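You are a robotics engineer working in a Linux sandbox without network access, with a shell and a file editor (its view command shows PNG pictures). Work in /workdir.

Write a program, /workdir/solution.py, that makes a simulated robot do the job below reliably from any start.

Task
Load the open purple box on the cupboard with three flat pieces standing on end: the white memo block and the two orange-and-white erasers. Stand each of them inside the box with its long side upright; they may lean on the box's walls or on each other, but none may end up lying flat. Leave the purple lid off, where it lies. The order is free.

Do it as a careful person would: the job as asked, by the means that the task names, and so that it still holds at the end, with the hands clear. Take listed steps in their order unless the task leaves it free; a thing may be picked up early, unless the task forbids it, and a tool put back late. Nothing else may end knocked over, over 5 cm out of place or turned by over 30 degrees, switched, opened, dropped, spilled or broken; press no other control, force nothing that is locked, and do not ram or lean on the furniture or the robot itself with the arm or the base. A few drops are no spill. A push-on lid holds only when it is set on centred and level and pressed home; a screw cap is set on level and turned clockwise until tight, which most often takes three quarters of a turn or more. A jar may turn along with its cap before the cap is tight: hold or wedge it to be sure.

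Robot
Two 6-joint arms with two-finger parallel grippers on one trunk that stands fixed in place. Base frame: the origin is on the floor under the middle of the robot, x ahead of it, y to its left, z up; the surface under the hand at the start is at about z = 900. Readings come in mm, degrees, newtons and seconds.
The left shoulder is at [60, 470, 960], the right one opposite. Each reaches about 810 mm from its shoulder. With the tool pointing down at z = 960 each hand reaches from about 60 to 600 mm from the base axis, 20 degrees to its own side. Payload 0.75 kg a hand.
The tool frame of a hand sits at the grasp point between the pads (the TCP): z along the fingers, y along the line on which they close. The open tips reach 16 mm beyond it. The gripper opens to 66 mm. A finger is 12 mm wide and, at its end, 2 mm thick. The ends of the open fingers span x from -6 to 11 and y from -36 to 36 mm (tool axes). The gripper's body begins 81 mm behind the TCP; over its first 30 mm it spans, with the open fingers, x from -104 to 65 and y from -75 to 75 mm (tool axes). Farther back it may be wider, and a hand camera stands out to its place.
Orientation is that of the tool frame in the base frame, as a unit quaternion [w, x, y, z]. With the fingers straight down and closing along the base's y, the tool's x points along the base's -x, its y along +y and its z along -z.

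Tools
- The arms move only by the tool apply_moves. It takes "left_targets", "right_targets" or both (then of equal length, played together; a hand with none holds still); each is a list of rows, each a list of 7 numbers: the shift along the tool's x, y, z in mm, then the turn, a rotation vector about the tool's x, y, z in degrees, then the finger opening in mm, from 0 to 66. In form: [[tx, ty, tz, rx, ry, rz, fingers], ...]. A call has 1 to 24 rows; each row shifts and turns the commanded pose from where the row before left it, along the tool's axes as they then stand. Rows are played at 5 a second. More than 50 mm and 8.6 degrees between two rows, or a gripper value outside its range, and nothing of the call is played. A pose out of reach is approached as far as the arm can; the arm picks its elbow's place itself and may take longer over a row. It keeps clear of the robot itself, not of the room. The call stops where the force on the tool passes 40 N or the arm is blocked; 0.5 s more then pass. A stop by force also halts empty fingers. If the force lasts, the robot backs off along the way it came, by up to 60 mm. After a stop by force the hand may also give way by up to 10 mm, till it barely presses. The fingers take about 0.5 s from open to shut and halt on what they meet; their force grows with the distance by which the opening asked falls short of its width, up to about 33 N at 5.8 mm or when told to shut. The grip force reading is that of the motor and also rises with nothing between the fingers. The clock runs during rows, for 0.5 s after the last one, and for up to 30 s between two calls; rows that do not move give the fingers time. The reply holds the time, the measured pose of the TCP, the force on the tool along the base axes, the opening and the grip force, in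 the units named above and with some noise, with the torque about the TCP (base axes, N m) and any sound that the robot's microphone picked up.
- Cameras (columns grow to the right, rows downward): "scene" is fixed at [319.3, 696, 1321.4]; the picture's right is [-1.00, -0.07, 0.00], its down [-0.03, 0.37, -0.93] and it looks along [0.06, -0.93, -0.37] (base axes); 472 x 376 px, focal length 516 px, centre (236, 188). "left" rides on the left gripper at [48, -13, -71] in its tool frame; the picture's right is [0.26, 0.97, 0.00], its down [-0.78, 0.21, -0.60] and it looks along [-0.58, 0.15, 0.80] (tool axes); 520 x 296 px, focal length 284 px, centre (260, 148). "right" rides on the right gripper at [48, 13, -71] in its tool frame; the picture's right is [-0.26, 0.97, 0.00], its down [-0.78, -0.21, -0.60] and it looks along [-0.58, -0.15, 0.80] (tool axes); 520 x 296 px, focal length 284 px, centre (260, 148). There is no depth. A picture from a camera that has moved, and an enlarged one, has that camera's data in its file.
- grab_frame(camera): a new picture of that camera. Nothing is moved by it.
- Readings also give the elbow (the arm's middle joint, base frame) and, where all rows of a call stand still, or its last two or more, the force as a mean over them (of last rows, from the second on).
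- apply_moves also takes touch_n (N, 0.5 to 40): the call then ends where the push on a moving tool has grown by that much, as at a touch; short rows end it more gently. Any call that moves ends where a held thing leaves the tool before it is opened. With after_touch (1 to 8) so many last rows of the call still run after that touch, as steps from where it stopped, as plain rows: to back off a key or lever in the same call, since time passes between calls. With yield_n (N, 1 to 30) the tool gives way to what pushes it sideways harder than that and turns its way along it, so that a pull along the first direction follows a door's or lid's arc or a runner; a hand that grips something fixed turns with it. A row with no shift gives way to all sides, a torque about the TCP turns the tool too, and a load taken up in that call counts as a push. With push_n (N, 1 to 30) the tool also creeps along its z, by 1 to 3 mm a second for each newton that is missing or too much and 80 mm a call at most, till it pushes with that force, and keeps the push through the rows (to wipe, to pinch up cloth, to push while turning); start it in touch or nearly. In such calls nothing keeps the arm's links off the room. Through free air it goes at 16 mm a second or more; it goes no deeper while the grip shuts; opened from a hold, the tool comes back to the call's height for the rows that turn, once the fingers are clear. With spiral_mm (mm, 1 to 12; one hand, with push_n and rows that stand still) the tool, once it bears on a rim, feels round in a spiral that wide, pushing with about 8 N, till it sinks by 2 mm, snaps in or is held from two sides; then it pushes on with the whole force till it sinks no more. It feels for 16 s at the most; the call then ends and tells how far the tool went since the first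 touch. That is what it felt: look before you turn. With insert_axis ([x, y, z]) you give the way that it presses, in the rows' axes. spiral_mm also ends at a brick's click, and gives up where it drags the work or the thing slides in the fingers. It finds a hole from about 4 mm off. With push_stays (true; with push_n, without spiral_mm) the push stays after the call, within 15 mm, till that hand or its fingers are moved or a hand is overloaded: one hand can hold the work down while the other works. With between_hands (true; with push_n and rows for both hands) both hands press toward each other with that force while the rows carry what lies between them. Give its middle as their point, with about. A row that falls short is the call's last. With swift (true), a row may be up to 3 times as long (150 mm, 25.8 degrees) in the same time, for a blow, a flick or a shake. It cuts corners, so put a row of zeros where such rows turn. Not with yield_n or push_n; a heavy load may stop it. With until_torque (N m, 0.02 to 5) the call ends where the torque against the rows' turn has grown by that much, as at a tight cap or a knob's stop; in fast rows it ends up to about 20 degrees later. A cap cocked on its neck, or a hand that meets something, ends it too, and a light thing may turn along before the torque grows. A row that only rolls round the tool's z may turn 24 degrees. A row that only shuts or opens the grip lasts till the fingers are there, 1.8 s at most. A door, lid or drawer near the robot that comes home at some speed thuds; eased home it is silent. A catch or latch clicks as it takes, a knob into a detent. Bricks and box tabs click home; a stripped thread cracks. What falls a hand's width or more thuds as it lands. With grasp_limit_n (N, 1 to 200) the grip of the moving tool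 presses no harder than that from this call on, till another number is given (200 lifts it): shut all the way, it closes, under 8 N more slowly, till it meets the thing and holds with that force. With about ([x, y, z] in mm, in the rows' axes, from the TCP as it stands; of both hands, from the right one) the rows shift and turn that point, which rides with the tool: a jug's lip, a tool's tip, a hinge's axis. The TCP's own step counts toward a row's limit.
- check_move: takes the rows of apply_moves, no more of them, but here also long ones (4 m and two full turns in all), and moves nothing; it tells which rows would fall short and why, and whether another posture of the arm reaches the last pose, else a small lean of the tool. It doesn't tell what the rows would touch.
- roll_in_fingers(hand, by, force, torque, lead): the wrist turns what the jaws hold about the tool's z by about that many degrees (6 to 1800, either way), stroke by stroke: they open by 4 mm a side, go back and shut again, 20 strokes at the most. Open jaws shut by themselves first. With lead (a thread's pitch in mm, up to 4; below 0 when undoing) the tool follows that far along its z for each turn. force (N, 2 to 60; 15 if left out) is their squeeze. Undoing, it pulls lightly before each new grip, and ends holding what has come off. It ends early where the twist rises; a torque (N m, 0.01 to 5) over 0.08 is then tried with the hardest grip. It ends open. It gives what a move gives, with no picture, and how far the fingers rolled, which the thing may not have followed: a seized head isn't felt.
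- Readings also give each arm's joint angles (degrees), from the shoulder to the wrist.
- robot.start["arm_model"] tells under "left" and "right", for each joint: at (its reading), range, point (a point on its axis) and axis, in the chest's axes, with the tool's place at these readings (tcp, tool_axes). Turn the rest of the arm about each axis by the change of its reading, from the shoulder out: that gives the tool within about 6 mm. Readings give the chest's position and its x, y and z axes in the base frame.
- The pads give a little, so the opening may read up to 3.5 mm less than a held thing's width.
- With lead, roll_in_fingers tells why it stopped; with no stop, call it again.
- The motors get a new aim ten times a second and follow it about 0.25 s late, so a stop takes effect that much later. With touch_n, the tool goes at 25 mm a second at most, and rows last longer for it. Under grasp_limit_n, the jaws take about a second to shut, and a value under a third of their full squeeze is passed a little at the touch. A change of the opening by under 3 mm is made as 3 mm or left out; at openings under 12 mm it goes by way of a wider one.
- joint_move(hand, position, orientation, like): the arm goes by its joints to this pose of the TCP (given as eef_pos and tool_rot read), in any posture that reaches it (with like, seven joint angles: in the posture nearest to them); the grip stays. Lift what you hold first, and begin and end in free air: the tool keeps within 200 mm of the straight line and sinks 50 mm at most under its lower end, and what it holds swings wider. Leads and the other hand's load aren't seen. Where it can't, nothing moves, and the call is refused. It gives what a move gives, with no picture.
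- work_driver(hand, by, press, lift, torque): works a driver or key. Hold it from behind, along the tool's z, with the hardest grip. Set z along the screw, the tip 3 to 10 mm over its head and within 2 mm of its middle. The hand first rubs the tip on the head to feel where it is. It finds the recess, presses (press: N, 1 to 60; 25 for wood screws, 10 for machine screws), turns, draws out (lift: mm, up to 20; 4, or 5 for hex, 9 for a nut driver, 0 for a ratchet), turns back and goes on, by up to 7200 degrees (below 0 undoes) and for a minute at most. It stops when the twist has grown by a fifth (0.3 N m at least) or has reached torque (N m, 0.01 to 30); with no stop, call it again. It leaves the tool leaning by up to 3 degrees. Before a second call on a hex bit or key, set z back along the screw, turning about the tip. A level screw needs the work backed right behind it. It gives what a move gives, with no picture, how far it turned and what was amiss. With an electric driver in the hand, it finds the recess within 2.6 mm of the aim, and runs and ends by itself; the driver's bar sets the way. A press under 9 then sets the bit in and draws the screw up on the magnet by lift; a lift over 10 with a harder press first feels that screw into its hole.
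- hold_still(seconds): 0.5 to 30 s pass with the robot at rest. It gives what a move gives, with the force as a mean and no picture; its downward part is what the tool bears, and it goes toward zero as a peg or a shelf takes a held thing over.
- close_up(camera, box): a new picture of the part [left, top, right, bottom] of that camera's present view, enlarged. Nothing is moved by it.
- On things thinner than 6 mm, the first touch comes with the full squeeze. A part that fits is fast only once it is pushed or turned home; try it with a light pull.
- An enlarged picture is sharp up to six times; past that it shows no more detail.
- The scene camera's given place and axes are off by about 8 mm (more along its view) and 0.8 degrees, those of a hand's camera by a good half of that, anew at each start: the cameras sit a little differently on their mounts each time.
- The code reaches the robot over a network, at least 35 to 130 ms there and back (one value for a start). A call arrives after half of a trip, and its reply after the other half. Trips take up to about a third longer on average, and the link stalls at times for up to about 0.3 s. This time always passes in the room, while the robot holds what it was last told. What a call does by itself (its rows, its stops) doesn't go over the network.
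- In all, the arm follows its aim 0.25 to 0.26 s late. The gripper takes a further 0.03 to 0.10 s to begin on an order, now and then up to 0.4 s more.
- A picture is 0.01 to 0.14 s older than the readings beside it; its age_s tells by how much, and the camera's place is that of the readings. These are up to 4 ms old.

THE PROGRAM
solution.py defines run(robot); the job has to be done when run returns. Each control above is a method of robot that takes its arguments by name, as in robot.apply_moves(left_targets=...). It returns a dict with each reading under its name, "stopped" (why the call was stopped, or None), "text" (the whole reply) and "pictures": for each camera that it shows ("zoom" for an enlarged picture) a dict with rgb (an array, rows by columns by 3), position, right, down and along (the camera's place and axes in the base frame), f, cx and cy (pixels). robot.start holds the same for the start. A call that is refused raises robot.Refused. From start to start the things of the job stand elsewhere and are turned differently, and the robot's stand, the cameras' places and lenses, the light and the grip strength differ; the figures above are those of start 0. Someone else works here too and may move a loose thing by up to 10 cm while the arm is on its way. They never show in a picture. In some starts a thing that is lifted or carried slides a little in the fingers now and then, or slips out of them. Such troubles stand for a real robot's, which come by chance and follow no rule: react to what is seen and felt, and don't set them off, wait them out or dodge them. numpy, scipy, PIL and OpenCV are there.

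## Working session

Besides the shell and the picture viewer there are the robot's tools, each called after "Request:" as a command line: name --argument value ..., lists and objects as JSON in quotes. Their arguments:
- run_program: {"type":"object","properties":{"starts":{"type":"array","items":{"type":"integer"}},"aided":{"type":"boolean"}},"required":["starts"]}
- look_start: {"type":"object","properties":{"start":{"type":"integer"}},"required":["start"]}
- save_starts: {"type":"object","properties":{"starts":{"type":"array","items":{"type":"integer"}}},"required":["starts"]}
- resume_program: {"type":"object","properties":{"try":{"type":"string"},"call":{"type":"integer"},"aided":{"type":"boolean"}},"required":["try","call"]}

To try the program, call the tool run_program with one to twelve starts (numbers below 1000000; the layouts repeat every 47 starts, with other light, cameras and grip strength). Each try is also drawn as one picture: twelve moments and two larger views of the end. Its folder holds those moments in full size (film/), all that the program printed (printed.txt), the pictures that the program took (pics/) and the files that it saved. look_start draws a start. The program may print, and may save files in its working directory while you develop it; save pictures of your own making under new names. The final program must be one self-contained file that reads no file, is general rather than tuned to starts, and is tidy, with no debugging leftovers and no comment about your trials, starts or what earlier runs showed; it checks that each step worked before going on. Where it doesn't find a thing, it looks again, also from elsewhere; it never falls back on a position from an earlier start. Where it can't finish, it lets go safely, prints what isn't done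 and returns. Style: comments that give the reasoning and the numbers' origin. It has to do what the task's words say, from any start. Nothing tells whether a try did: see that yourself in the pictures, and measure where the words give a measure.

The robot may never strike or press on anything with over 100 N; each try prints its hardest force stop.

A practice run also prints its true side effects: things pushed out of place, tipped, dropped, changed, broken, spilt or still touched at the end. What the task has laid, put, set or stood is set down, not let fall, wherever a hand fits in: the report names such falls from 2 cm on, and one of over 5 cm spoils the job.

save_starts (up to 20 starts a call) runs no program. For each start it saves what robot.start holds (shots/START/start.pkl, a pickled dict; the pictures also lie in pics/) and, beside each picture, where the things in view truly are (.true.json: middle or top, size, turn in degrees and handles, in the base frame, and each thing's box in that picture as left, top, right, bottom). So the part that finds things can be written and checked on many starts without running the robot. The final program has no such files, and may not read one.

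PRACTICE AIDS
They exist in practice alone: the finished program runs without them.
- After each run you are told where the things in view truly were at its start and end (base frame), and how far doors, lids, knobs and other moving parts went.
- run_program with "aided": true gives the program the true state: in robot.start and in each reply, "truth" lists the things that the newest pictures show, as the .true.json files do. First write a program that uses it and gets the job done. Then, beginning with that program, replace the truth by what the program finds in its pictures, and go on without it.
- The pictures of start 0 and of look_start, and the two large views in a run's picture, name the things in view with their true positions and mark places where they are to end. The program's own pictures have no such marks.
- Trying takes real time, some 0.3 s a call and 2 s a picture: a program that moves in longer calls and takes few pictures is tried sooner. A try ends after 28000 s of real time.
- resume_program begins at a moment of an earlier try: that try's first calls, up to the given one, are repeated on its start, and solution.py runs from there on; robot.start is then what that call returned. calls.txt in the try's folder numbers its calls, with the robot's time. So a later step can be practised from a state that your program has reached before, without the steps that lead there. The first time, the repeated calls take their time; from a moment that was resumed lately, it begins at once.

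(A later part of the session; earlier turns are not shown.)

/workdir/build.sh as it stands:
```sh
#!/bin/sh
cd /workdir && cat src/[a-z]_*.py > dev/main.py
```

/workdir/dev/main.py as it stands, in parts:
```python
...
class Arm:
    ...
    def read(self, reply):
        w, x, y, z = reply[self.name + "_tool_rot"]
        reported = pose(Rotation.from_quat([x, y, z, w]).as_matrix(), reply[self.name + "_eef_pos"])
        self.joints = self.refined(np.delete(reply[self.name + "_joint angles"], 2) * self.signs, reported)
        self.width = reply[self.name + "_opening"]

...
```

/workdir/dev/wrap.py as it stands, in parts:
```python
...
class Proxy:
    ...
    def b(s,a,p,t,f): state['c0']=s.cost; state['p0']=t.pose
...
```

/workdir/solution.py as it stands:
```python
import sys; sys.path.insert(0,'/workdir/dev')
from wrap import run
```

```bash
cd /workdir; awk -F'[][ ]' '$2>=180 && $2<=200' runs/044_start288/log.txt | cut -c1-420; echo; awk -F'[][ ]' '$2>=150 && $2<=170' runs/044_start293/log.txt | cut -c1-420; cat runs/044_start288/printed.txt
```

```text
[180 216]  seen#70 left eraser 0.81/1.00 spot 3 dc 2.6 [339.3 -10.5 906.3] yaw 99.4 tilt 0.4 d [-0.   0.6  0.1]
[181 218]   grip left 0 20.9 24.9
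[183 218]  hold#72 True 0.89/0.60 [ 0.5 -0.1  0.1  0.1  0.3  0.3] at [340.3 -10.  905.9] yaw 99.0 tilt 0.2 w 20.9 
[184 220]   move left [334.1  20.6 937.6] err [ 0.9 -0.2 -3.8  0.1  0.1  0. ] q [-53.  18.  97. -27.  36.  44.] F [-1.3, -0.9, -9.2]
[184 220] hoist [[334.0, 21.0, 958.0], [414.0, -39.0, 958.0], [414.0, -39.0, 1038.0]] 0.1s
[185 223] STOP time_s: 222.7
[185 223]   text stopped in row 3 (left hand): the held thing left the tool; the commanded pose is now the measured one
[185 223] TROUBLE in send the left arm stopped in row 3 (left hand): the held thing left the tool; the commanded pose is now the measured one
[185 223] RECOVER 
[187 225] STOP time_s: 225.4
[187 225]   text stopped in row 1 (left hand): the held thing left the tool; the commanded pose is now the measured one
[187 225] TROUBLE in send the left arm stopped in row 1 (left hand): the held thing left the tool; the commanded pose is now the measured one
[187 225] RECOVER 
[188 228]   move left [ 332.5   19.4 1060. ] err [-0.5  3.4 10.3 -0.7 -0.9  0.5] q [-53.  11.  81. -19.  56.  31.] F [0.4, -0.1, -8.7]
[189 229]   grip left 66.0 65.9 0.0
[191 232]   jump left [ 451.1  209.4 1154.5] q [-49.  -2.  90.  45.  60. 117.] dq [ 0.1  0.9  0.3 -0.3  0.4 -0.1]
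[194 236]   jump left [ 447.8   58.9 1164.4] q [-61.  24.  53.  47.  75. 116.] dq [-0.2 -0.  -0.1 -0.5  0.2 -0.1]
[197 240]   jump left [ 407.    79.7 1164.5] q [-58.  29.  31.  25. 101. 129.] dq [ 0.1  0.2 -0.4 -0.3  0.2 -0.1]
[199 240]  seen#76 left eraser 0.82/1.00 spot 5 dc 17.9 [338.5   1.2 907. ] yaw 96.9 tilt 1.7 d [-0.2  2.   1.2]
[199 240] PICK eraser left 1 35 cost 0.5

[151 169]  seen#59 right eraser 0.91/1.00 spot 3 dc 0.6 [371.3   9.1 905.9] yaw -116.8 tilt 0.1 d [-0.1  0.1 -0.2]
[152 171]   grip right 0 20.9 29.4
[154 171]  hold#61 True 0.96/0.60 [-0.5  0.2 -0.1 -0.3 -0.1 -0.1] at [370.9   9.6 906.2] yaw -116.4 tilt 0.2 w 20.9 
[155 174] STOP time_s: 173.5
[155 174]   text stopped in row 4 (right hand): the held thing left the tool; the commanded pose is now the measured one
[155 174] TROUBLE in send the right arm stopped in row 4 (right hand): the held thing left the tool; the commanded pose is now the measured one
[155 174] RECOVER 
[157 176]   grip right 38.0 38.2 0.1
[158 179]   move right [ 356.9  -19.1 1060. ] err [ 0.2 -1.8 12.3  0.8 -1.  -0.3] q [ 55.  12.  80.   6.  53. -14.] F [2.3, 3.9, -4.7]
[159 180]   grip right 66.0 65.9 0.1
[161 183]   jump right [ 451.6 -206.7 1155.2] q [  49.   -2.   90.  -44.   59. -123.] dq [ 0.1  1.   0.3  0.1 -0.2  0.3]
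[164 187]   jump right [ 449.5  -59.3 1162.7] q [  61.   24.   53.  -46.   75. -122.] dq [-0.  -0.   0.3  0.3 -0.1 -0.3]
[168 192]   jump right [ 406.6  -80.4 1163.8] q [  57.   29.   33.  -24.  100. -135.] dq [-0.  -0.4  0.9  0.3 -0.4  0.1]
[170 192]  seen#66 right eraser 0.95/1.00 spot 4 dc 5.2 [370.4   7.3 907. ] yaw -116.2 tilt 0.7 d [-0.3  0.8  1.2]
[170 192] PICK eraser right -1 35 cost 0.3
Trouble: the eraser is no longer where it was.
Trouble: the left arm stopped in row 3 (left hand): the held thing left the tool; the commanded pose is now the measured one.
Trouble: the left arm stopped in row 1 (left hand): the held thing left the tool; the commanded pose is now the measured one.
All three pieces were stood in the box.
done t 534.3 calls 451
```

View /workdir/runs/044_start288/film.png

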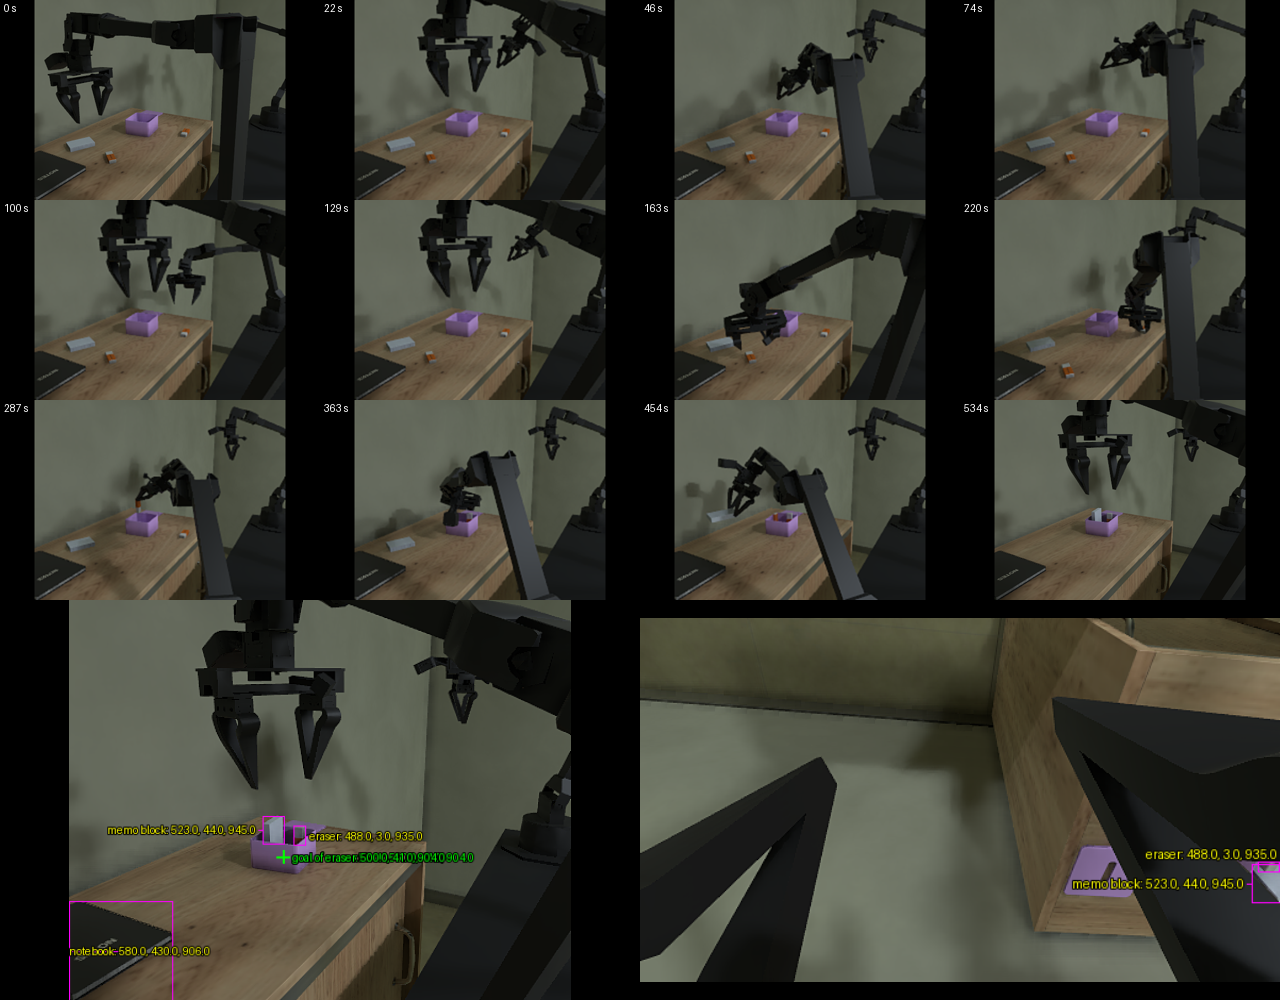

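```bash
cd /workdir; ./build.sh; cp -r src src_v7; cp dev/main.py solution.py; python3 - <<'EOF'
import ast,re,collections
s=open('solution.py').read(); t=ast.parse(s)
names=collections.Counter(re.findall(r'[A-Za-z_]\w*',s))
for n in ast.walk(t):
    if isinstance(n,(ast.FunctionDef,ast.ClassDef)) and names[n.name]<2: print('unused def',n.name)
    if isinstance(n,ast.Name) and isinstance(n.ctx,ast.Store) and names[n.id]<2: print('unused name',n.id,n.lineno)
    if isinstance(n,ast.FunctionDef):
        used={x.id for x in ast.walk(n) if isinstance(x,ast.Name) and isinstance(x.ctx,ast.Load)}
        for a in n.args.args:
            if a.arg not in used and a.arg!='self': print('unused arg',n.name,a.arg)
        for x in ast.walk(n):
            if isinstance(x,ast.Name) and isinstance(x.ctx,ast.Store) and x.id not in used and x.id!='_': print('unused local',n.name,x.id)
print(len(s.split('\n')),'lines'); print([i for i,l in enumerate(s.split('\n'),1) if len(l)>120 or l!=l.rstrip()])
print(re.findall(r'.*\b(?:open\(|print\(|truth|pickle|trial|run \d|start \d).*',s))
print([m.start() for m in re.finditer(r'\n\n\n\n',s)])
EOF
grep -n -B3 '^# -----' solution.py | head -60
```

```text
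1966 lines
[]
['                print(f"Trouble: {trouble}.")', '            print(report)', '            print(f"Not done: not standing in the box: {\', \'.join(left)}.")']
[]
31-    """A move was stopped by the force reading."""
32-
33-
34:# ----------------------------------------------------------------------------------- geometry
--
103-    return pose(rot_z(heading) @ rot_y(180 - tilt) @ rot_z(roll), place)
104-
105-
106:# ------------------------------------------------------------------------------------- shapes
--
179-    return np.array([(x, side * (opening / 2 + y), z) for z, xs, ys in sections for x in xs for y in ys])
180-
181-
182:# ------------------------------------------------------------------------------------- vision
--
530-        return self.is_bare(carry(place, cuboid(kind.size + 36)))
531-
532-
533:# ---------------------------------------------------------------------------------------- arm
--
800-            picture.hide(carry(inverse(self.mount), finger(side, self.width)))
801-
802-
803:# -------------------------------------------------------------------------------- calibration
--
883-        thing.pose = picture.camera @ seen @ (inverse(turned) if thing.kind is BOX else np.eye(4))
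884-
885-
886:# ----------------------------------------------------------------------------------- planning
--
1218-        return best
1219-
1220-
1221:# ------------------------------------------------------------------ getting about and looking
--
1505-        if not self.working():
1506-            raise Trouble("the cameras do not make out the box")
1507-        self.make_chart()
1508:# ----------------------------------------------------------------------------------- handling
```

```bash
cd /workdir; printf '\n\n' >> src/g_scout.py; ./build.sh; cp dev/main.py solution.py; grep -n -B3 '^# ------* handling' solution.py; python3 -c "import solution"; rm -rf __pycache__; md5sum solution.py
```

```text
1507-        self.make_chart()
1508-
1509-
1510:# ----------------------------------------------------------------------------------- handling
0539fa8ed768ca4aea3c07029abdc84b  solution.py
```

Request:
run_program --starts '[28,29,30,31,32,33,34,35,36,37,38,39]'

```text
start 28: the program ran to its end; ended at 539 s after 438 calls; force stops 1, the hardest at 40 N; side effects: none; picture: runs/045_start28/film.png
truly, at the start (base frame, mm): memo block middle [444.0, 268.0, 907.0], turned -3.0 degrees; eraser middle [412.0, 45.0, 906.0], turned 74.0 degrees; eraser middle [425.0, -116.0, 906.0], turned 82.0 degrees; slot box middle [523.0, 12.0, 929.0], turned -172.0 degrees; slotted lid middle [580.0, -140.0, 904.0], turned 0.0 degrees; notebook middle [580.0, 430.0, 906.0], turned 90.0 degrees
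truly, at the end (base frame, mm): memo block middle [558.0, 13.0, 945.0], turned 92.0 degrees; slot box top [523.0, 12.0, 904.0], turned -172.0 degrees; eraser middle [516.0, -27.0, 935.0], turned -1.0 degrees; eraser middle [505.0, 47.0, 935.0], turned 179.0 degrees; book middle [543.0, 576.0, 1017.0], turned -90.0 degrees; book middle [543.0, 613.0, 1017.0], turned -90.0 degrees
Trouble: the eraser is no longer where it was.
Trouble: the right arm stopped in row 7 (right hand): the held thing left the tool; the commanded pose is now the measured one.
Trouble: the right arm stopped in row 4 (right hand): the held thing left the tool; the commanded pose is now the measured one.
Trouble: the left arm stopped in row 6 (left hand): the held thing left the tool; the commanded pose is now the measured one.
All three pieces were stood in the box.

start 29: the program ran to its end; ended at 591 s after 513 calls; force stops 4, the hardest at 40 N; side effects: none; picture: runs/045_start29/film.png
truly, at the start (base frame, mm): memo block middle [634.0, 289.0, 907.0], turned 158.0 degrees; eraser middle [317.0, 209.0, 906.0], turned -71.0 degrees; eraser middle [402.0, 12.0, 906.0], turned -59.0 degrees; glue stick middle [380.0, 650.0, 948.0], turned 0.0 degrees; book middle [543.0, 650.0, 1017.0], turned -90.0 degrees; book middle [543.0, 613.0, 1017.0], turned -90.0 degrees; book middle [543.0, 576.0, 1017.0], turned -90.0 degrees
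truly, at the end (base frame, mm): memo block middle [594.0, 91.0, 945.0], turned -111.0 degrees; slot box top [593.0, 92.0, 904.0], turned 149.0 degrees; eraser middle [615.0, 58.0, 935.0], turned 123.0 degrees; eraser middle [604.0, 72.0, 935.0], turned 124.0 degrees; glue stick middle [380.0, 650.0, 948.0], turned 0.0 degrees; book middle [543.0, 576.0, 1017.0], turned -90.0 degrees; book middle [543.0, 613.0, 1017.0], turned -90.0 degrees; notebook middle [580.0, 430.0, 906.0], turned 90.0 degrees; book middle [543.0, 650.0, 1017.0], turned -90.0 degrees
Trouble: the eraser is no longer where it was.
Trouble: the left arm stopped in row 1 (left hand): the force on the tool passed its limit at 40 N (the readings are from after the stop); the commanded pose is now the measured one.
Trouble: the memo block is no longer where it was.
All three pieces were stood in the box. The last look did not show one eraser.

start 30: the program ran to its end; ended at 476 s after 445 calls; force stops 0; side effects: none; picture: runs/045_start30/film.png
truly, at the start (base frame, mm): memo block middle [514.0, 180.0, 907.0], turned 178.0 degrees; eraser middle [365.0, 149.0, 906.0], turned 139.0 degrees; eraser middle [372.0, 10.0, 906.0], turned 176.0 degrees; slotted lid middle [580.0, -190.0, 904.0], turned 0.0 degrees; notebook middle [580.0, 380.0, 906.0], turned 90.0 degrees; book middle [543.0, 526.0, 1017.0], turned -90.0 degrees; slot box middle [663.0, 36.0, 929.0], turned -55.0 degrees; glue stick middle [380.0, 600.0, 948.0], turned 0.0 degrees
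truly, at the end (base frame, mm): memo block middle [648.0, 39.0, 945.0], turned 80.0 degrees; eraser middle [684.0, 43.0, 935.0], turned 101.0 degrees; eraser middle [670.0, 52.0, 935.0], turned 101.0 degrees; book middle [543.0, 526.0, 1017.0], turned -90.0 degrees; notebook middle [580.0, 380.0, 906.0], turned 90.0 degrees; slotted lid middle [580.0, -190.0, 904.0], turned 0.0 degrees
truly, parts that move: right cupboard door slides from 0 (shut) to 335 (open) mm: 0 at the start, 0 to 0 on the way, 0 at the end
All three pieces were stood in the box. The last look did not show one eraser.

start 31: the simulator could not run this start; take another

start 32: the program ran to its end; ended at 416 s after 383 calls; force stops 0; side effects: none; picture: runs/045_start32/film.png
truly, at the start (base frame, mm): memo block middle [712.0, 212.0, 907.0], turned -128.0 degrees; eraser middle [469.0, 341.0, 906.0], turned 40.0 degrees; eraser middle [402.0, -38.0, 906.0], turned -131.0 degrees; slot box middle [471.0, 173.0, 929.0], turned -10.0 degrees; slotted lid middle [630.0, -40.0, 904.0], turned 0.0 degrees
truly, at the end (base frame, mm): memo block middle [488.0, 170.0, 945.0], turned 80.0 degrees; slot box top [472.0, 173.0, 904.0], turned -10.0 degrees; eraser middle [509.0, 185.0, 935.0], turned -11.0 degrees; eraser middle [502.0, 147.0, 935.0], turned -11.0 degrees; slot box middle [472.0, 173.0, 929.0], turned -10.0 degrees
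All three pieces were stood in the box.

start 33: the program ran to its end; ended at 464 s after 421 calls; force stops 0; side effects: none; picture: runs/045_start33/film.png
truly, at the start (base frame, mm): memo block middle [530.0, 143.0, 907.0], turned -119.0 degrees; eraser middle [359.0, 37.0, 906.0], turned -54.0 degrees; eraser middle [423.0, -189.0, 906.0], turned -114.0 degrees; glue stick middle [380.0, 550.0, 948.0], turned 0.0 degrees; book middle [543.0, 550.0, 1017.0], turned -90.0 degrees; book middle [543.0, 513.0, 1017.0], turned -90.0 degrees; book middle [543.0, 476.0, 1017.0], turned -90.0 degrees; slot box middle [546.0, -86.0, 929.0], turned -94.0 degrees; slotted lid middle [580.0, -240.0, 904.0], turned 0.0 degrees
truly, at the end (base frame, mm): memo block middle [562.0, -101.0, 945.0], turned 51.0 degrees; slot box top [546.0, -88.0, 904.0], turned -94.0 degrees; eraser middle [583.0, -106.0, 935.0], turned 173.0 degrees; eraser middle [530.0, -49.0, 935.0], turned -7.0 degrees; glue stick middle [380.0, 550.0, 948.0], turned 0.0 degrees; book middle [543.0, 476.0, 1017.0], turned -90.0 degrees; book middle [543.0, 513.0, 1017.0], turned -90.0 degrees; book middle [543.0, 550.0, 1017.0], turned -90.0 degrees; notebook middle [580.0, 330.0, 906.0], turned 90.0 degrees; slotted lid middle [580.0, -240.0, 904.0], turned 0.0 degrees
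Trouble: the eraser is no longer where it was.
All three pieces were stood in the box.

start 34: the program ran to its end; ended at 458 s after 395 calls; force stops 0; side effects: none; picture: runs/045_start34/film.png
truly, at the start (base frame, mm): memo block middle [529.0, 238.0, 907.0], turned 146.0 degrees; eraser middle [384.0, 184.0, 906.0], turned 98.0 degrees; eraser middle [368.0, -19.0, 906.0], turned 23.0 degrees; slot box middle [588.0, -62.0, 929.0], turned 11.0 degrees; slotted lid middle [580.0, -190.0, 904.0], turned 0.0 degrees; notebook middle [580.0, 380.0, 906.0], turned 90.0 degrees; book middle [543.0, 526.0, 1017.0], turned -90.0 degrees
truly, at the end (base frame, mm): memo block middle [584.0, -59.0, 945.0], turned -134.0 degrees; slot box top [588.0, -62.0, 904.0], turned 11.0 degrees; eraser middle [625.0, -69.0, 935.0], turned -158.0 degrees; eraser middle [620.0, -37.0, 935.0], turned -158.0 degrees; glue stick middle [380.0, 600.0, 948.0], turned 0.0 degrees; book middle [543.0, 526.0, 1017.0], turned -90.0 degrees; book middle [543.0, 563.0, 1017.0], turned -90.0 degrees; book middle [543.0, 600.0, 1017.0], turned -90.0 degrees; notebook middle [580.0, 380.0, 906.0], turned 90.0 degrees
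All three pieces were stood in the box.

start 35: the simulator could not run this start; take another

start 36: the program ran to its end; ended at 408 s after 347 calls; force stops 0; side effects: none; picture: runs/045_start36/film.png
truly, at the start (base frame, mm): memo block middle [445.0, 182.0, 907.0], turned 148.0 degrees; eraser middle [469.0, -57.0, 906.0], turned -104.0 degrees; eraser middle [432.0, -166.0, 906.0], turned -113.0 degrees; slot box middle [577.0, -55.0, 929.0], turned -20.0 degrees; slotted lid middle [580.0, -190.0, 904.0], turned 0.0 degrees
truly, at the end (base frame, mm): memo block middle [602.0, -76.0, 945.0], turned -131.0 degrees; slot box top [578.0, -56.0, 904.0], turned -21.0 degrees; eraser middle [575.0, -14.0, 935.0], turned 25.0 degrees; eraser middle [574.0, -37.0, 935.0], turned 25.0 degrees; notebook middle [580.0, 380.0, 906.0], turned 90.0 degrees; slotted lid middle [580.0, -190.0, 904.0], turned 0.0 degrees
Trouble: the eraser is no longer where it was.
Trouble: the right arm stopped in row 9 (right hand): the held thing left the tool; the commanded pose is now the measured one.
All three pieces were stood in the box.

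start 37: the program ran to its end; ended at 396 s after 364 calls; force stops 0; side effects: none; picture: runs/045_start37/film.png
truly, at the start (base frame, mm): memo block middle [527.0, 145.0, 907.0], turned -179.0 degrees; eraser middle [405.0, 6.0, 906.0], turned 35.0 degrees; eraser middle [482.0, -77.0, 906.0], turned -27.0 degrees; glue stick middle [430.0, 600.0, 948.0], turned 0.0 degrees; book middle [593.0, 600.0, 1017.0], turned -90.0 degrees; book middle [593.0, 563.0, 1017.0], turned -90.0 degrees; book middle [593.0, 526.0, 1017.0], turned -90.0 degrees; slotted lid middle [630.0, -190.0, 904.0], turned 0.0 degrees; slot box middle [645.0, -34.0, 929.0], turned -22.0 degrees
truly, at the end (base frame, mm): memo block middle [627.0, -13.0, 945.0], turned 68.0 degrees; slot box top [646.0, -34.0, 904.0], turned -21.0 degrees; eraser middle [652.0, -3.0, 935.0], turned -84.0 degrees; eraser middle [671.0, -34.0, 935.0], turned -84.0 degrees; glue stick middle [430.0, 600.0, 948.0], turned 0.0 degrees; book middle [593.0, 526.0, 1017.0], turned -90.0 degrees; book middle [593.0, 563.0, 1017.0], turned -90.0 degrees; book middle [593.0, 600.0, 1017.0], turned -90.0 degrees; notebook middle [630.0, 380.0, 906.0], turned 90.0 degrees
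Trouble: the eraser does not sit in the fingers as it was taken.
All three pieces were stood in the box.

start 38: the simulator could not run this start; take another

start 39: the program ran to its end; ended at 460 s after 423 calls; force stops 0; side effects: none; picture: runs/045_start39/film.png
truly, at the start (base frame, mm): memo block middle [668.0, 221.0, 907.0], turned -155.0 degrees; slot box top [471.0, 161.0, 904.0], turned 82.0 degrees; eraser middle [413.0, 297.0, 906.0], turned -174.0 degrees; eraser middle [338.0, -90.0, 906.0], turned -42.0 degrees; notebook middle [580.0, 480.0, 906.0], turned 90.0 degrees; book middle [543.0, 626.0, 1017.0], turned -90.0 degrees; slot box middle [471.0, 161.0, 929.0], turned 82.0 degrees; book middle [543.0, 663.0, 1017.0], turned -90.0 degrees; slotted lid middle [580.0, -90.0, 904.0], turned 0.0 degrees; glue stick middle [380.0, 700.0, 948.0], turned 0.0 degrees; book middle [543.0, 700.0, 1017.0], turned -90.0 degrees
truly, at the end (base frame, mm): memo block middle [497.0, 153.0, 945.0], turned 76.0 degrees; slot box top [472.0, 161.0, 904.0], turned 82.0 degrees; eraser middle [453.0, 125.0, 935.0], turned -49.0 degrees; eraser middle [507.0, 136.0, 935.0], turned 131.0 degrees; slot box middle [472.0, 161.0, 929.0], turned 82.0 degrees; book middle [543.0, 626.0, 1017.0], turned -90.0 degrees; notebook middle [580.0, 480.0, 906.0], turned 90.0 degrees; book middle [543.0, 663.0, 1017.0], turned -90.0 degrees; book middle [543.0, 700.0, 1017.0], turned -90.0 degrees
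Trouble: the eraser does not sit in the fingers as it was taken.
Trouble: the eraser is no longer where it was.
All three pieces were stood in the box.
```

```bash
cd /workdir; ls runs/045_start29 | head; grep -n -i -E 'stop|force' runs/045_start29/calls.txt | cut -c1-260 | head -20; head -5 runs/045_start29/calls.txt | cut -c1-300
```

```text
calls.txt
film
film.png
pics
printed.txt
solution.py
1 1.2 s apply_moves
2 2.2 s apply_moves
3 4.7 s joint_move
4 5.5 s apply_moves
5 6.8 s joint_move
```

View /workdir/runs/045_start29/film.png

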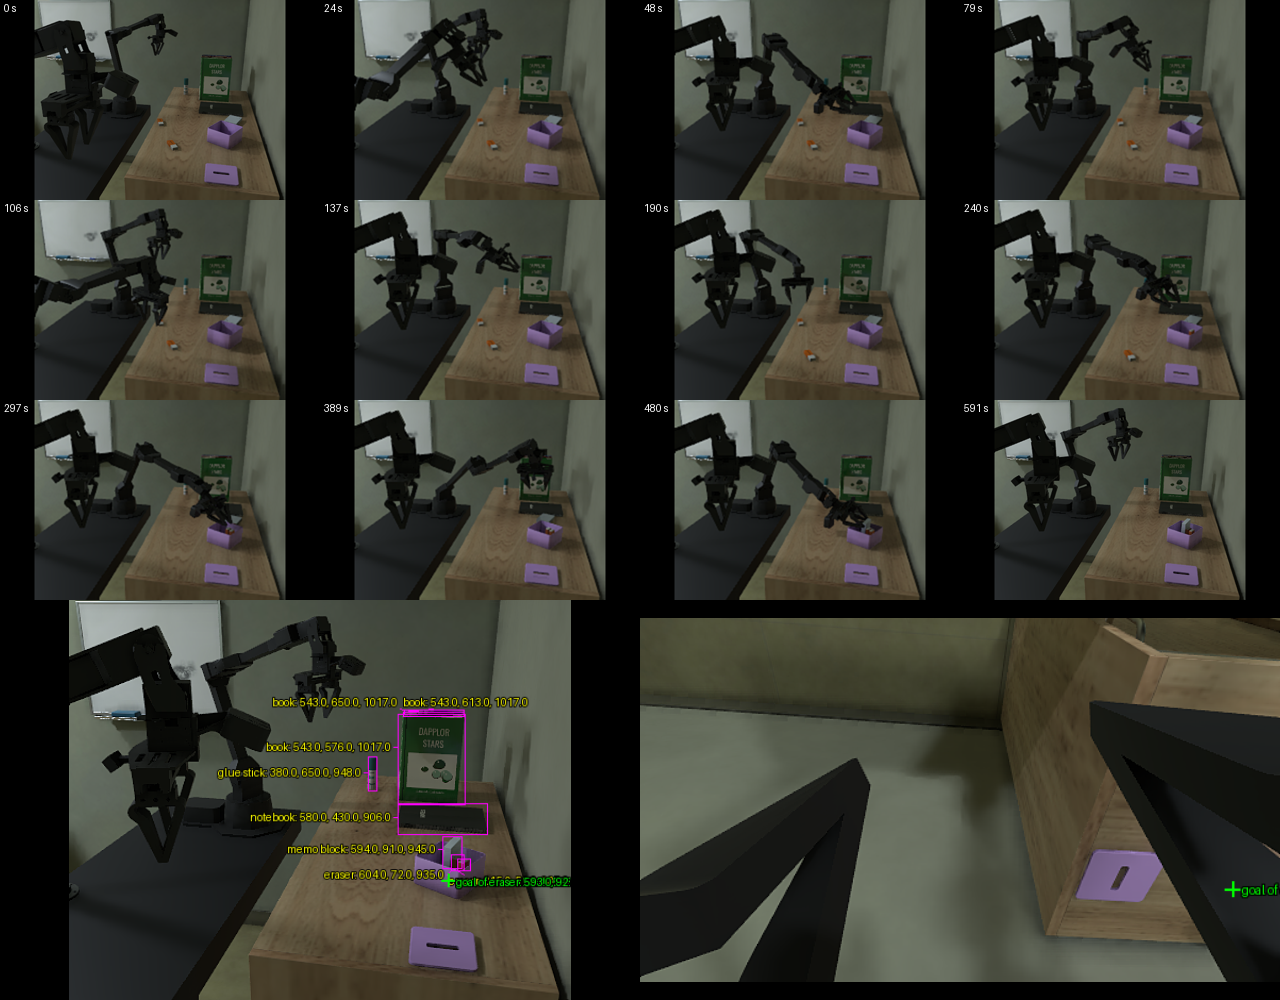

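Request:
run_program --starts '[40,41,42,43,44,45,46]'

```text
start 40: the program ran to its end; ended at 531 s after 516 calls; force stops 0; side effects: none; picture: runs/046_start40/film.png
truly, at the start (base frame, mm): memo block middle [460.0, 166.0, 907.0], turned 68.0 degrees; eraser middle [438.0, 11.0, 906.0], turned -47.0 degrees; eraser middle [431.0, -81.0, 906.0], turned -13.0 degrees; slotted lid middle [580.0, -240.0, 904.0], turned 0.0 degrees; notebook middle [580.0, 330.0, 906.0], turned 90.0 degrees; book middle [543.0, 476.0, 1017.0], turned -90.0 degrees; slot box middle [663.0, -48.0, 929.0], turned -146.0 degrees; book middle [543.0, 513.0, 1017.0], turned -90.0 degrees
truly, at the end (base frame, mm): memo block middle [648.0, -56.0, 945.0], turned 119.0 degrees; slot box top [663.0, -48.0, 904.0], turned -146.0 degrees; eraser middle [672.0, -63.0, 935.0], turned 79.0 degrees; eraser middle [680.0, -48.0, 935.0], turned 79.0 degrees; book middle [543.0, 476.0, 1017.0], turned -90.0 degrees; book middle [543.0, 513.0, 1017.0], turned -90.0 degrees; book middle [543.0, 550.0, 1017.0], turned -90.0 degrees; notebook middle [580.0, 330.0, 906.0], turned 90.0 degrees; slotted lid middle [580.0, -240.0, 904.0], turned 0.0 degrees
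All three pieces were stood in the box. The last look did not show one eraser.

start 41: the program ran to its end; ended at 345 s after 322 calls; force stops 0; side effects: none; picture: runs/046_start41/film.png
truly, at the start (base frame, mm): memo block middle [481.0, 254.0, 907.0], turned -130.0 degrees; eraser middle [440.0, 51.0, 906.0], turned 62.0 degrees; eraser middle [418.0, -128.0, 906.0], turned 136.0 degrees; glue stick middle [430.0, 650.0, 948.0], turned 0.0 degrees; book middle [593.0, 650.0, 1017.0], turned -90.0 degrees; book middle [593.0, 613.0, 1017.0], turned -90.0 degrees; book middle [593.0, 576.0, 1017.0], turned -90.0 degrees; slot box middle [560.0, 28.0, 929.0], turned -101.0 degrees; slotted lid middle [630.0, -140.0, 904.0], turned 0.0 degrees
truly, at the end (base frame, mm): memo block middle [564.0, -1.0, 945.0], turned 9.0 degrees; slot box top [560.0, 28.0, 904.0], turned -101.0 degrees; eraser middle [561.0, 59.0, 935.0], turned 157.0 degrees; eraser middle [600.0, 38.0, 935.0], turned -22.0 degrees; glue stick middle [430.0, 650.0, 948.0], turned 0.0 degrees; book middle [593.0, 576.0, 1017.0], turned -90.0 degrees; book middle [593.0, 613.0, 1017.0], turned -90.0 degrees; notebook middle [630.0, 430.0, 906.0], turned 90.0 degrees; book middle [593.0, 650.0, 1017.0], turned -90.0 degrees
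All three pieces were stood in the box.

start 42: the program ran to its end; ended at 591 s after 534 calls; force stops 0; side effects: none; picture: runs/046_start42/film.png
truly, at the start (base frame, mm): memo block middle [412.0, 122.0, 907.0], turned -157.0 degrees; slot box top [481.0, -68.0, 904.0], turned 139.0 degrees; eraser middle [527.0, 119.0, 906.0], turned -5.0 degrees; eraser middle [314.0, -192.0, 906.0], turned 47.0 degrees; slot box middle [481.0, -68.0, 929.0], turned 139.0 degrees; slotted lid middle [580.0, -240.0, 904.0], turned 0.0 degrees; notebook middle [580.0, 330.0, 906.0], turned 90.0 degrees
truly, at the end (base frame, mm): memo block middle [496.0, -81.0, 945.0], turned 49.0 degrees; slot box top [481.0, -68.0, 904.0], turned 139.0 degrees; eraser middle [496.0, -104.0, 935.0], turned 158.0 degrees; eraser middle [491.0, -27.0, 935.0], turned -22.0 degrees; glue stick middle [380.0, 550.0, 948.0], turned 0.0 degrees; book middle [543.0, 476.0, 1017.0], turned -90.0 degrees; book middle [543.0, 513.0, 1017.0], turned -90.0 degrees; book middle [543.0, 550.0, 1017.0], turned -90.0 degrees; notebook middle [580.0, 330.0, 906.0], turned 90.0 degrees; slotted lid middle [580.0, -240.0, 904.0], turned 0.0 degrees
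Trouble: the eraser is no longer where it was.
Trouble: the eraser is no longer where it was.
Trouble: the memo block is not quite where it was.
All three pieces were stood in the box. The last look did not show one eraser.

start 43: the program ran to its end; ended at 621 s after 574 calls; force stops 1, the hardest at 40 N; side effects: none; picture: runs/046_start43/film.png
truly, at the start (base frame, mm): memo block middle [499.0, 209.0, 907.0], turned 147.0 degrees; eraser middle [478.0, 49.0, 906.0], turned -36.0 degrees; eraser middle [428.0, -122.0, 906.0], turned -90.0 degrees; slotted lid middle [630.0, -190.0, 904.0], turned 0.0 degrees; slot box middle [660.0, -56.0, 929.0], turned -65.0 degrees
truly, at the end (base frame, mm): memo block middle [661.0, -55.0, 945.0], turned -65.0 degrees; slot box top [660.0, -56.0, 904.0], turned -65.0 degrees; eraser middle [677.0, -58.0, 935.0], turned -176.0 degrees; eraser middle [695.0, -50.0, 935.0], turned 4.0 degrees; book middle [593.0, 526.0, 1017.0], turned -90.0 degrees; book middle [593.0, 563.0, 1017.0], turned -90.0 degrees; notebook middle [630.0, 380.0, 906.0], turned 90.0 degrees
truly, parts that move: right cupboard door slides from 0 (shut) to 335 (open) mm: 0 at the start, 0 to 0 on the way, 0 at the end
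Trouble: the eraser is not quite where it was.
All three pieces were stood in the box. The last look did not show one eraser.

start 44: the program ran to its end; ended at 477 s after 461 calls; force stops 3, the hardest at 40 N; side effects: none; picture: runs/046_start44/film.png
truly, at the start (base frame, mm): memo block middle [555.0, 89.0, 907.0], turned 50.0 degrees; eraser middle [457.0, -9.0, 906.0], turned 55.0 degrees; eraser middle [314.0, -173.0, 906.0], turned 167.0 degrees; glue stick middle [380.0, 500.0, 948.0], turned 0.0 degrees; book middle [543.0, 500.0, 1017.0], turned -90.0 degrees; book middle [543.0, 463.0, 1017.0], turned -90.0 degrees; book middle [543.0, 427.0, 1017.0], turned -90.0 degrees; slotted lid middle [580.0, -290.0, 904.0], turned 0.0 degrees; slot box middle [673.0, -83.0, 929.0], turned 152.0 degrees
truly, at the end (base frame, mm): memo block middle [663.0, -108.0, 945.0], turned 152.0 degrees; eraser middle [698.0, -88.0, 935.0], turned 106.0 degrees; eraser middle [685.0, -97.0, 935.0], turned 106.0 degrees; glue stick middle [380.0, 500.0, 948.0], turned 0.0 degrees; book middle [543.0, 427.0, 1017.0], turned -90.0 degrees; book middle [543.0, 463.0, 1017.0], turned -90.0 degrees; book middle [543.0, 500.0, 1017.0], turned -90.0 degrees; notebook middle [580.0, 280.0, 906.0], turned 90.0 degrees; slotted lid middle [580.0, -290.0, 904.0], turned 0.0 degrees
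truly, parts that move: right cupboard door slides from 0 (shut) to 335 (open) mm: 0 at the start, 0 to 0 on the way, 0 at the end
All three pieces were stood in the box. The last look did not show one eraser.

start 45: the program ran to its end; ended at 428 s after 418 calls; force stops 0; side effects: none; picture: runs/046_start45/film.png
truly, at the start (base frame, mm): memo block middle [535.0, 143.0, 907.0], turned 157.0 degrees; eraser middle [313.0, 202.0, 906.0], turned -139.0 degrees; eraser middle [473.0, -172.0, 906.0], turned -129.0 degrees; glue stick middle [380.0, 650.0, 948.0], turned 0.0 degrees; book middle [543.0, 650.0, 1017.0], turned -90.0 degrees; book middle [543.0, 613.0, 1017.0], turned -90.0 degrees; book middle [543.0, 576.0, 1017.0], turned -90.0 degrees; slot box middle [569.0, 0.0, 929.0], turned 117.0 degrees; slotted lid middle [580.0, -140.0, 904.0], turned 0.0 degrees
truly, at the end (base frame, mm): memo block middle [579.0, -19.0, 945.0], turned 28.0 degrees; slot box top [569.0, -1.0, 904.0], turned 118.0 degrees; eraser middle [573.0, -39.0, 935.0], turned 136.0 degrees; eraser middle [594.0, 30.0, 935.0], turned -44.0 degrees; glue stick middle [380.0, 650.0, 948.0], turned 0.0 degrees; book middle [543.0, 576.0, 1017.0], turned -90.0 degrees; book middle [543.0, 613.0, 1017.0], turned -90.0 degrees; notebook middle [580.0, 430.0, 906.0], turned 90.0 degrees; book middle [543.0, 650.0, 1017.0], turned -90.0 degrees
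All three pieces were stood in the box. The last look did not show one eraser.

start 46: the program ran to its end; ended at 653 s after 627 calls; force stops 0; side effects: none; picture: runs/046_start46/film.png
truly, at the start (base frame, mm): memo block middle [727.0, -211.0, 907.0], turned -56.0 degrees; slot box top [581.0, -201.0, 904.0], turned -125.0 degrees; eraser middle [549.0, -57.0, 906.0], turned 94.0 degrees; eraser middle [400.0, -71.0, 906.0], turned 50.0 degrees; slotted lid middle [488.0, -332.0, 904.0], turned -45.0 degrees; slot box middle [581.0, -201.0, 929.0], turned -125.0 degrees
truly, at the end (base frame, mm): memo block middle [727.0, -211.0, 907.0], turned -56.0 degrees; eraser middle [589.0, -161.0, 935.0], turned -172.0 degrees; eraser middle [601.0, -236.0, 935.0], turned -172.0 degrees; slotted lid middle [488.0, -332.0, 904.0], turned -45.0 degrees; slot box middle [581.0, -201.0, 929.0], turned -125.0 degrees
truly, parts that move: right cupboard door slides from 0 (shut) to 335 (open) mm: 0 at the start, 0 to 0 on the way, 0 at the end
Trouble: the right arm stopped in row 3 (right hand): the held thing left the tool; the commanded pose is now the measured one.
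Trouble: the right arm stopped in row 1 (right hand): the held thing left the tool; the commanded pose is now the measured one.
Trouble: neither arm can get at the memo block.
Trouble: neither arm can get at the memo block.
Trouble: neither arm can get at the memo block.
Trouble: neither arm can get at the memo block.
Trouble: neither arm can get at the memo block.
Trouble: neither arm can get at the memo block.
Not done: not standing in the box: memo block.
```

View /workdir/runs/046_start46/film.png

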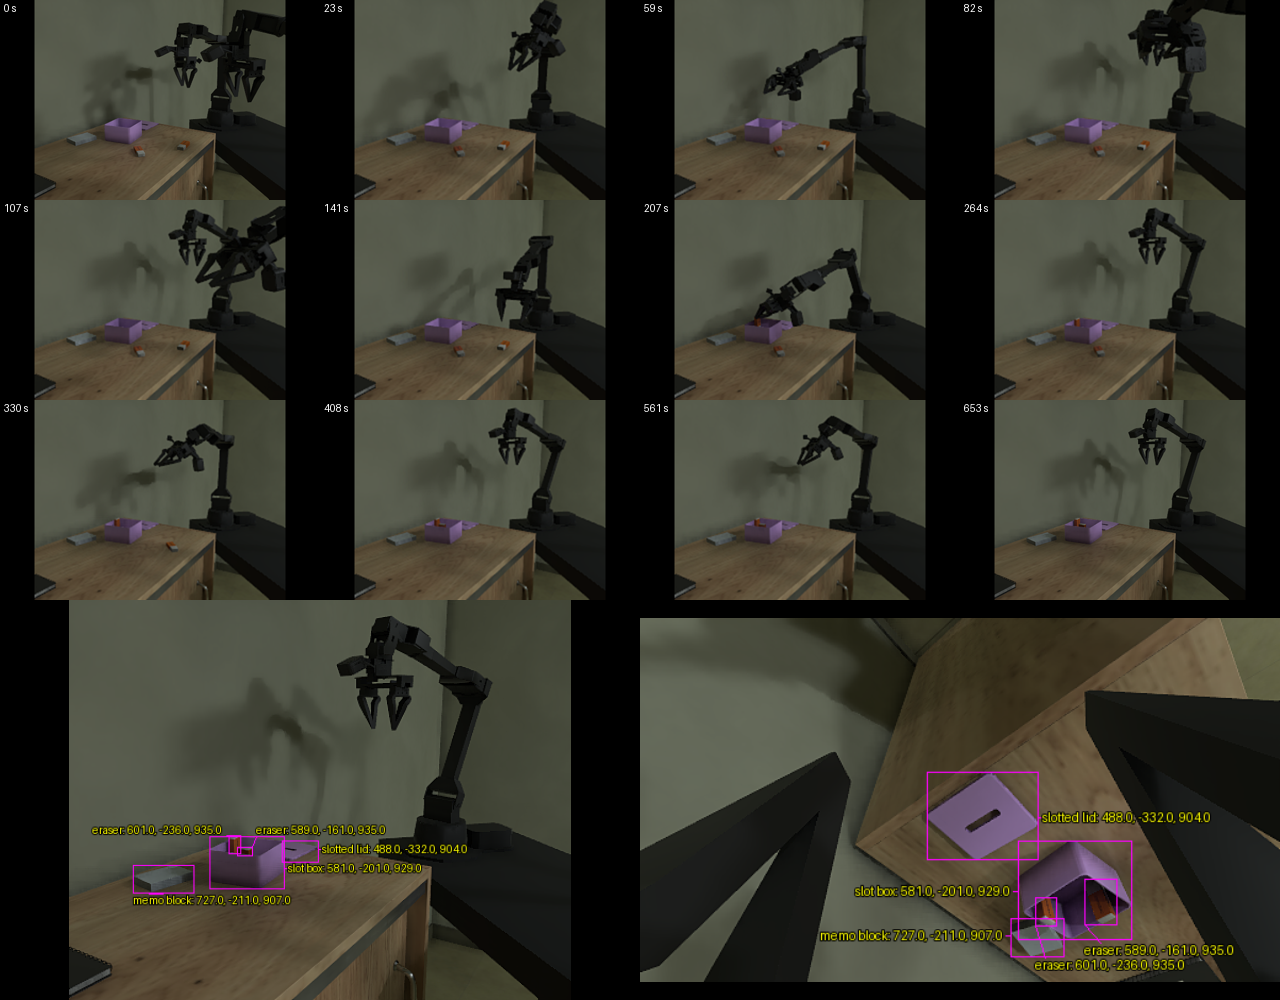

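```bash
cd /workdir; cp solution.py final_045.py; ls runs/046_start46/pics | tail -30; cat dev/show.py; cat dev/dbg.py | head -60
```

```text
626_zoom.json
626_zoom.png
629_right.json
629_right.png
632_right.json
632_right.png
637_left.json
637_left.png
638_zoom.json
638_zoom.png
641_left.json
641_left.png
645_left.json
645_left.png
648_left.json
648_left.png
651_left.json
651_left.png
654_left.json
654_left.png
659_right.json
659_right.png
662_right.json
662_right.png
665_right.json
665_right.png
668_right.json
668_right.png
671_right.json
671_right.png
"show.py run ids... [run ids...]: pictures with their fits"
from dbg import *
import sys
KINDS={k.name:k for k in(m.BOX,m.MEMO,m.ERASER)}
def load(run): return pickle.load(open(f'/workdir/runs/{run}/log.pkl','rb'))
def pic(d):
    p=m.Picture(d['shot'],d['cast']); p.hidden=d['hidden'].astype(np.float32); p.camera=d['camera']; p.joints=d['joints']; return p
if __name__=='__main__':
    ims=[]
    for a in sys.argv[1:]:
        if 'start' in a: L=load(a); continue
        x=a.split('-')
        for i in range(int(x[0]),int(x[-1])+1):
            if i>=len(L['pics']): continue
            p=pic(L['pics'][i]); im=image(p); s='#%d c%d'%(i,L['pics'][i]['call'])
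            for f in [f for f in L['fits'] if f['id']==i][:3]:
                k=KINDS[f['kind']]; draw(im,p,k,f['guess'],(0,0,255))
                if f['fit']: draw(im,p,k,f['fit'][0]); s+=' %.2f/%.2f'%f['fit'][2:4]
                else: s+=' None'
            ims.append(text(im,s))
    sheet(ims,'m1.png')
import main as m, numpy as np, cv2, pickle
np.set_printoptions(linewidth=200,suppress=True)
def image(p,sc=1):
    im=(255*(p.rgb[:,:,::-1]/255)**.7).astype(np.uint8); im[p.hidden>.5]=im[p.hidden>.5]//2+np.array([50,0,0],np.uint8)
    return cv2.resize(im,None,fx=sc,fy=sc,interpolation=cv2.INTER_CUBIC) if sc!=1 else im.copy()
def draw(im,p,kind,Z,col=(0,255,0),sc=1):
    for c,X,n in m.outlines(p,kind,Z):
        for u in (p.project(X)+.5)*sc-.5:
            if abs(u).max()<5000: cv2.circle(im,tuple(np.round(u).astype(int)),0 if sc==1 else 1,col,-1)
    return im
def text(im,s,y=12): cv2.putText(im,s,(2,y),0,.42,(0,255,255),1,cv2.LINE_AA); return im
def sheet(ims,name,n=3):
    ims=list(ims)
    while len(ims)%n: ims.append(ims[0]*0)
    cv2.imwrite('/workdir/pics/'+name,np.vstack([np.hstack(ims[i:i+n]) for i in range(0,len(ims),n)]))
def truth(t):
    k={'memo block':m.MEMO,'eraser':m.ERASER,'slot box':m.BOX}.get(t['name'])
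    if k is None or 'centre' not in t: return None,None
    return k,m.pose(m.rot_z(t['yaw']+(90 if k is m.MEMO else 0)),t['centre'])
```

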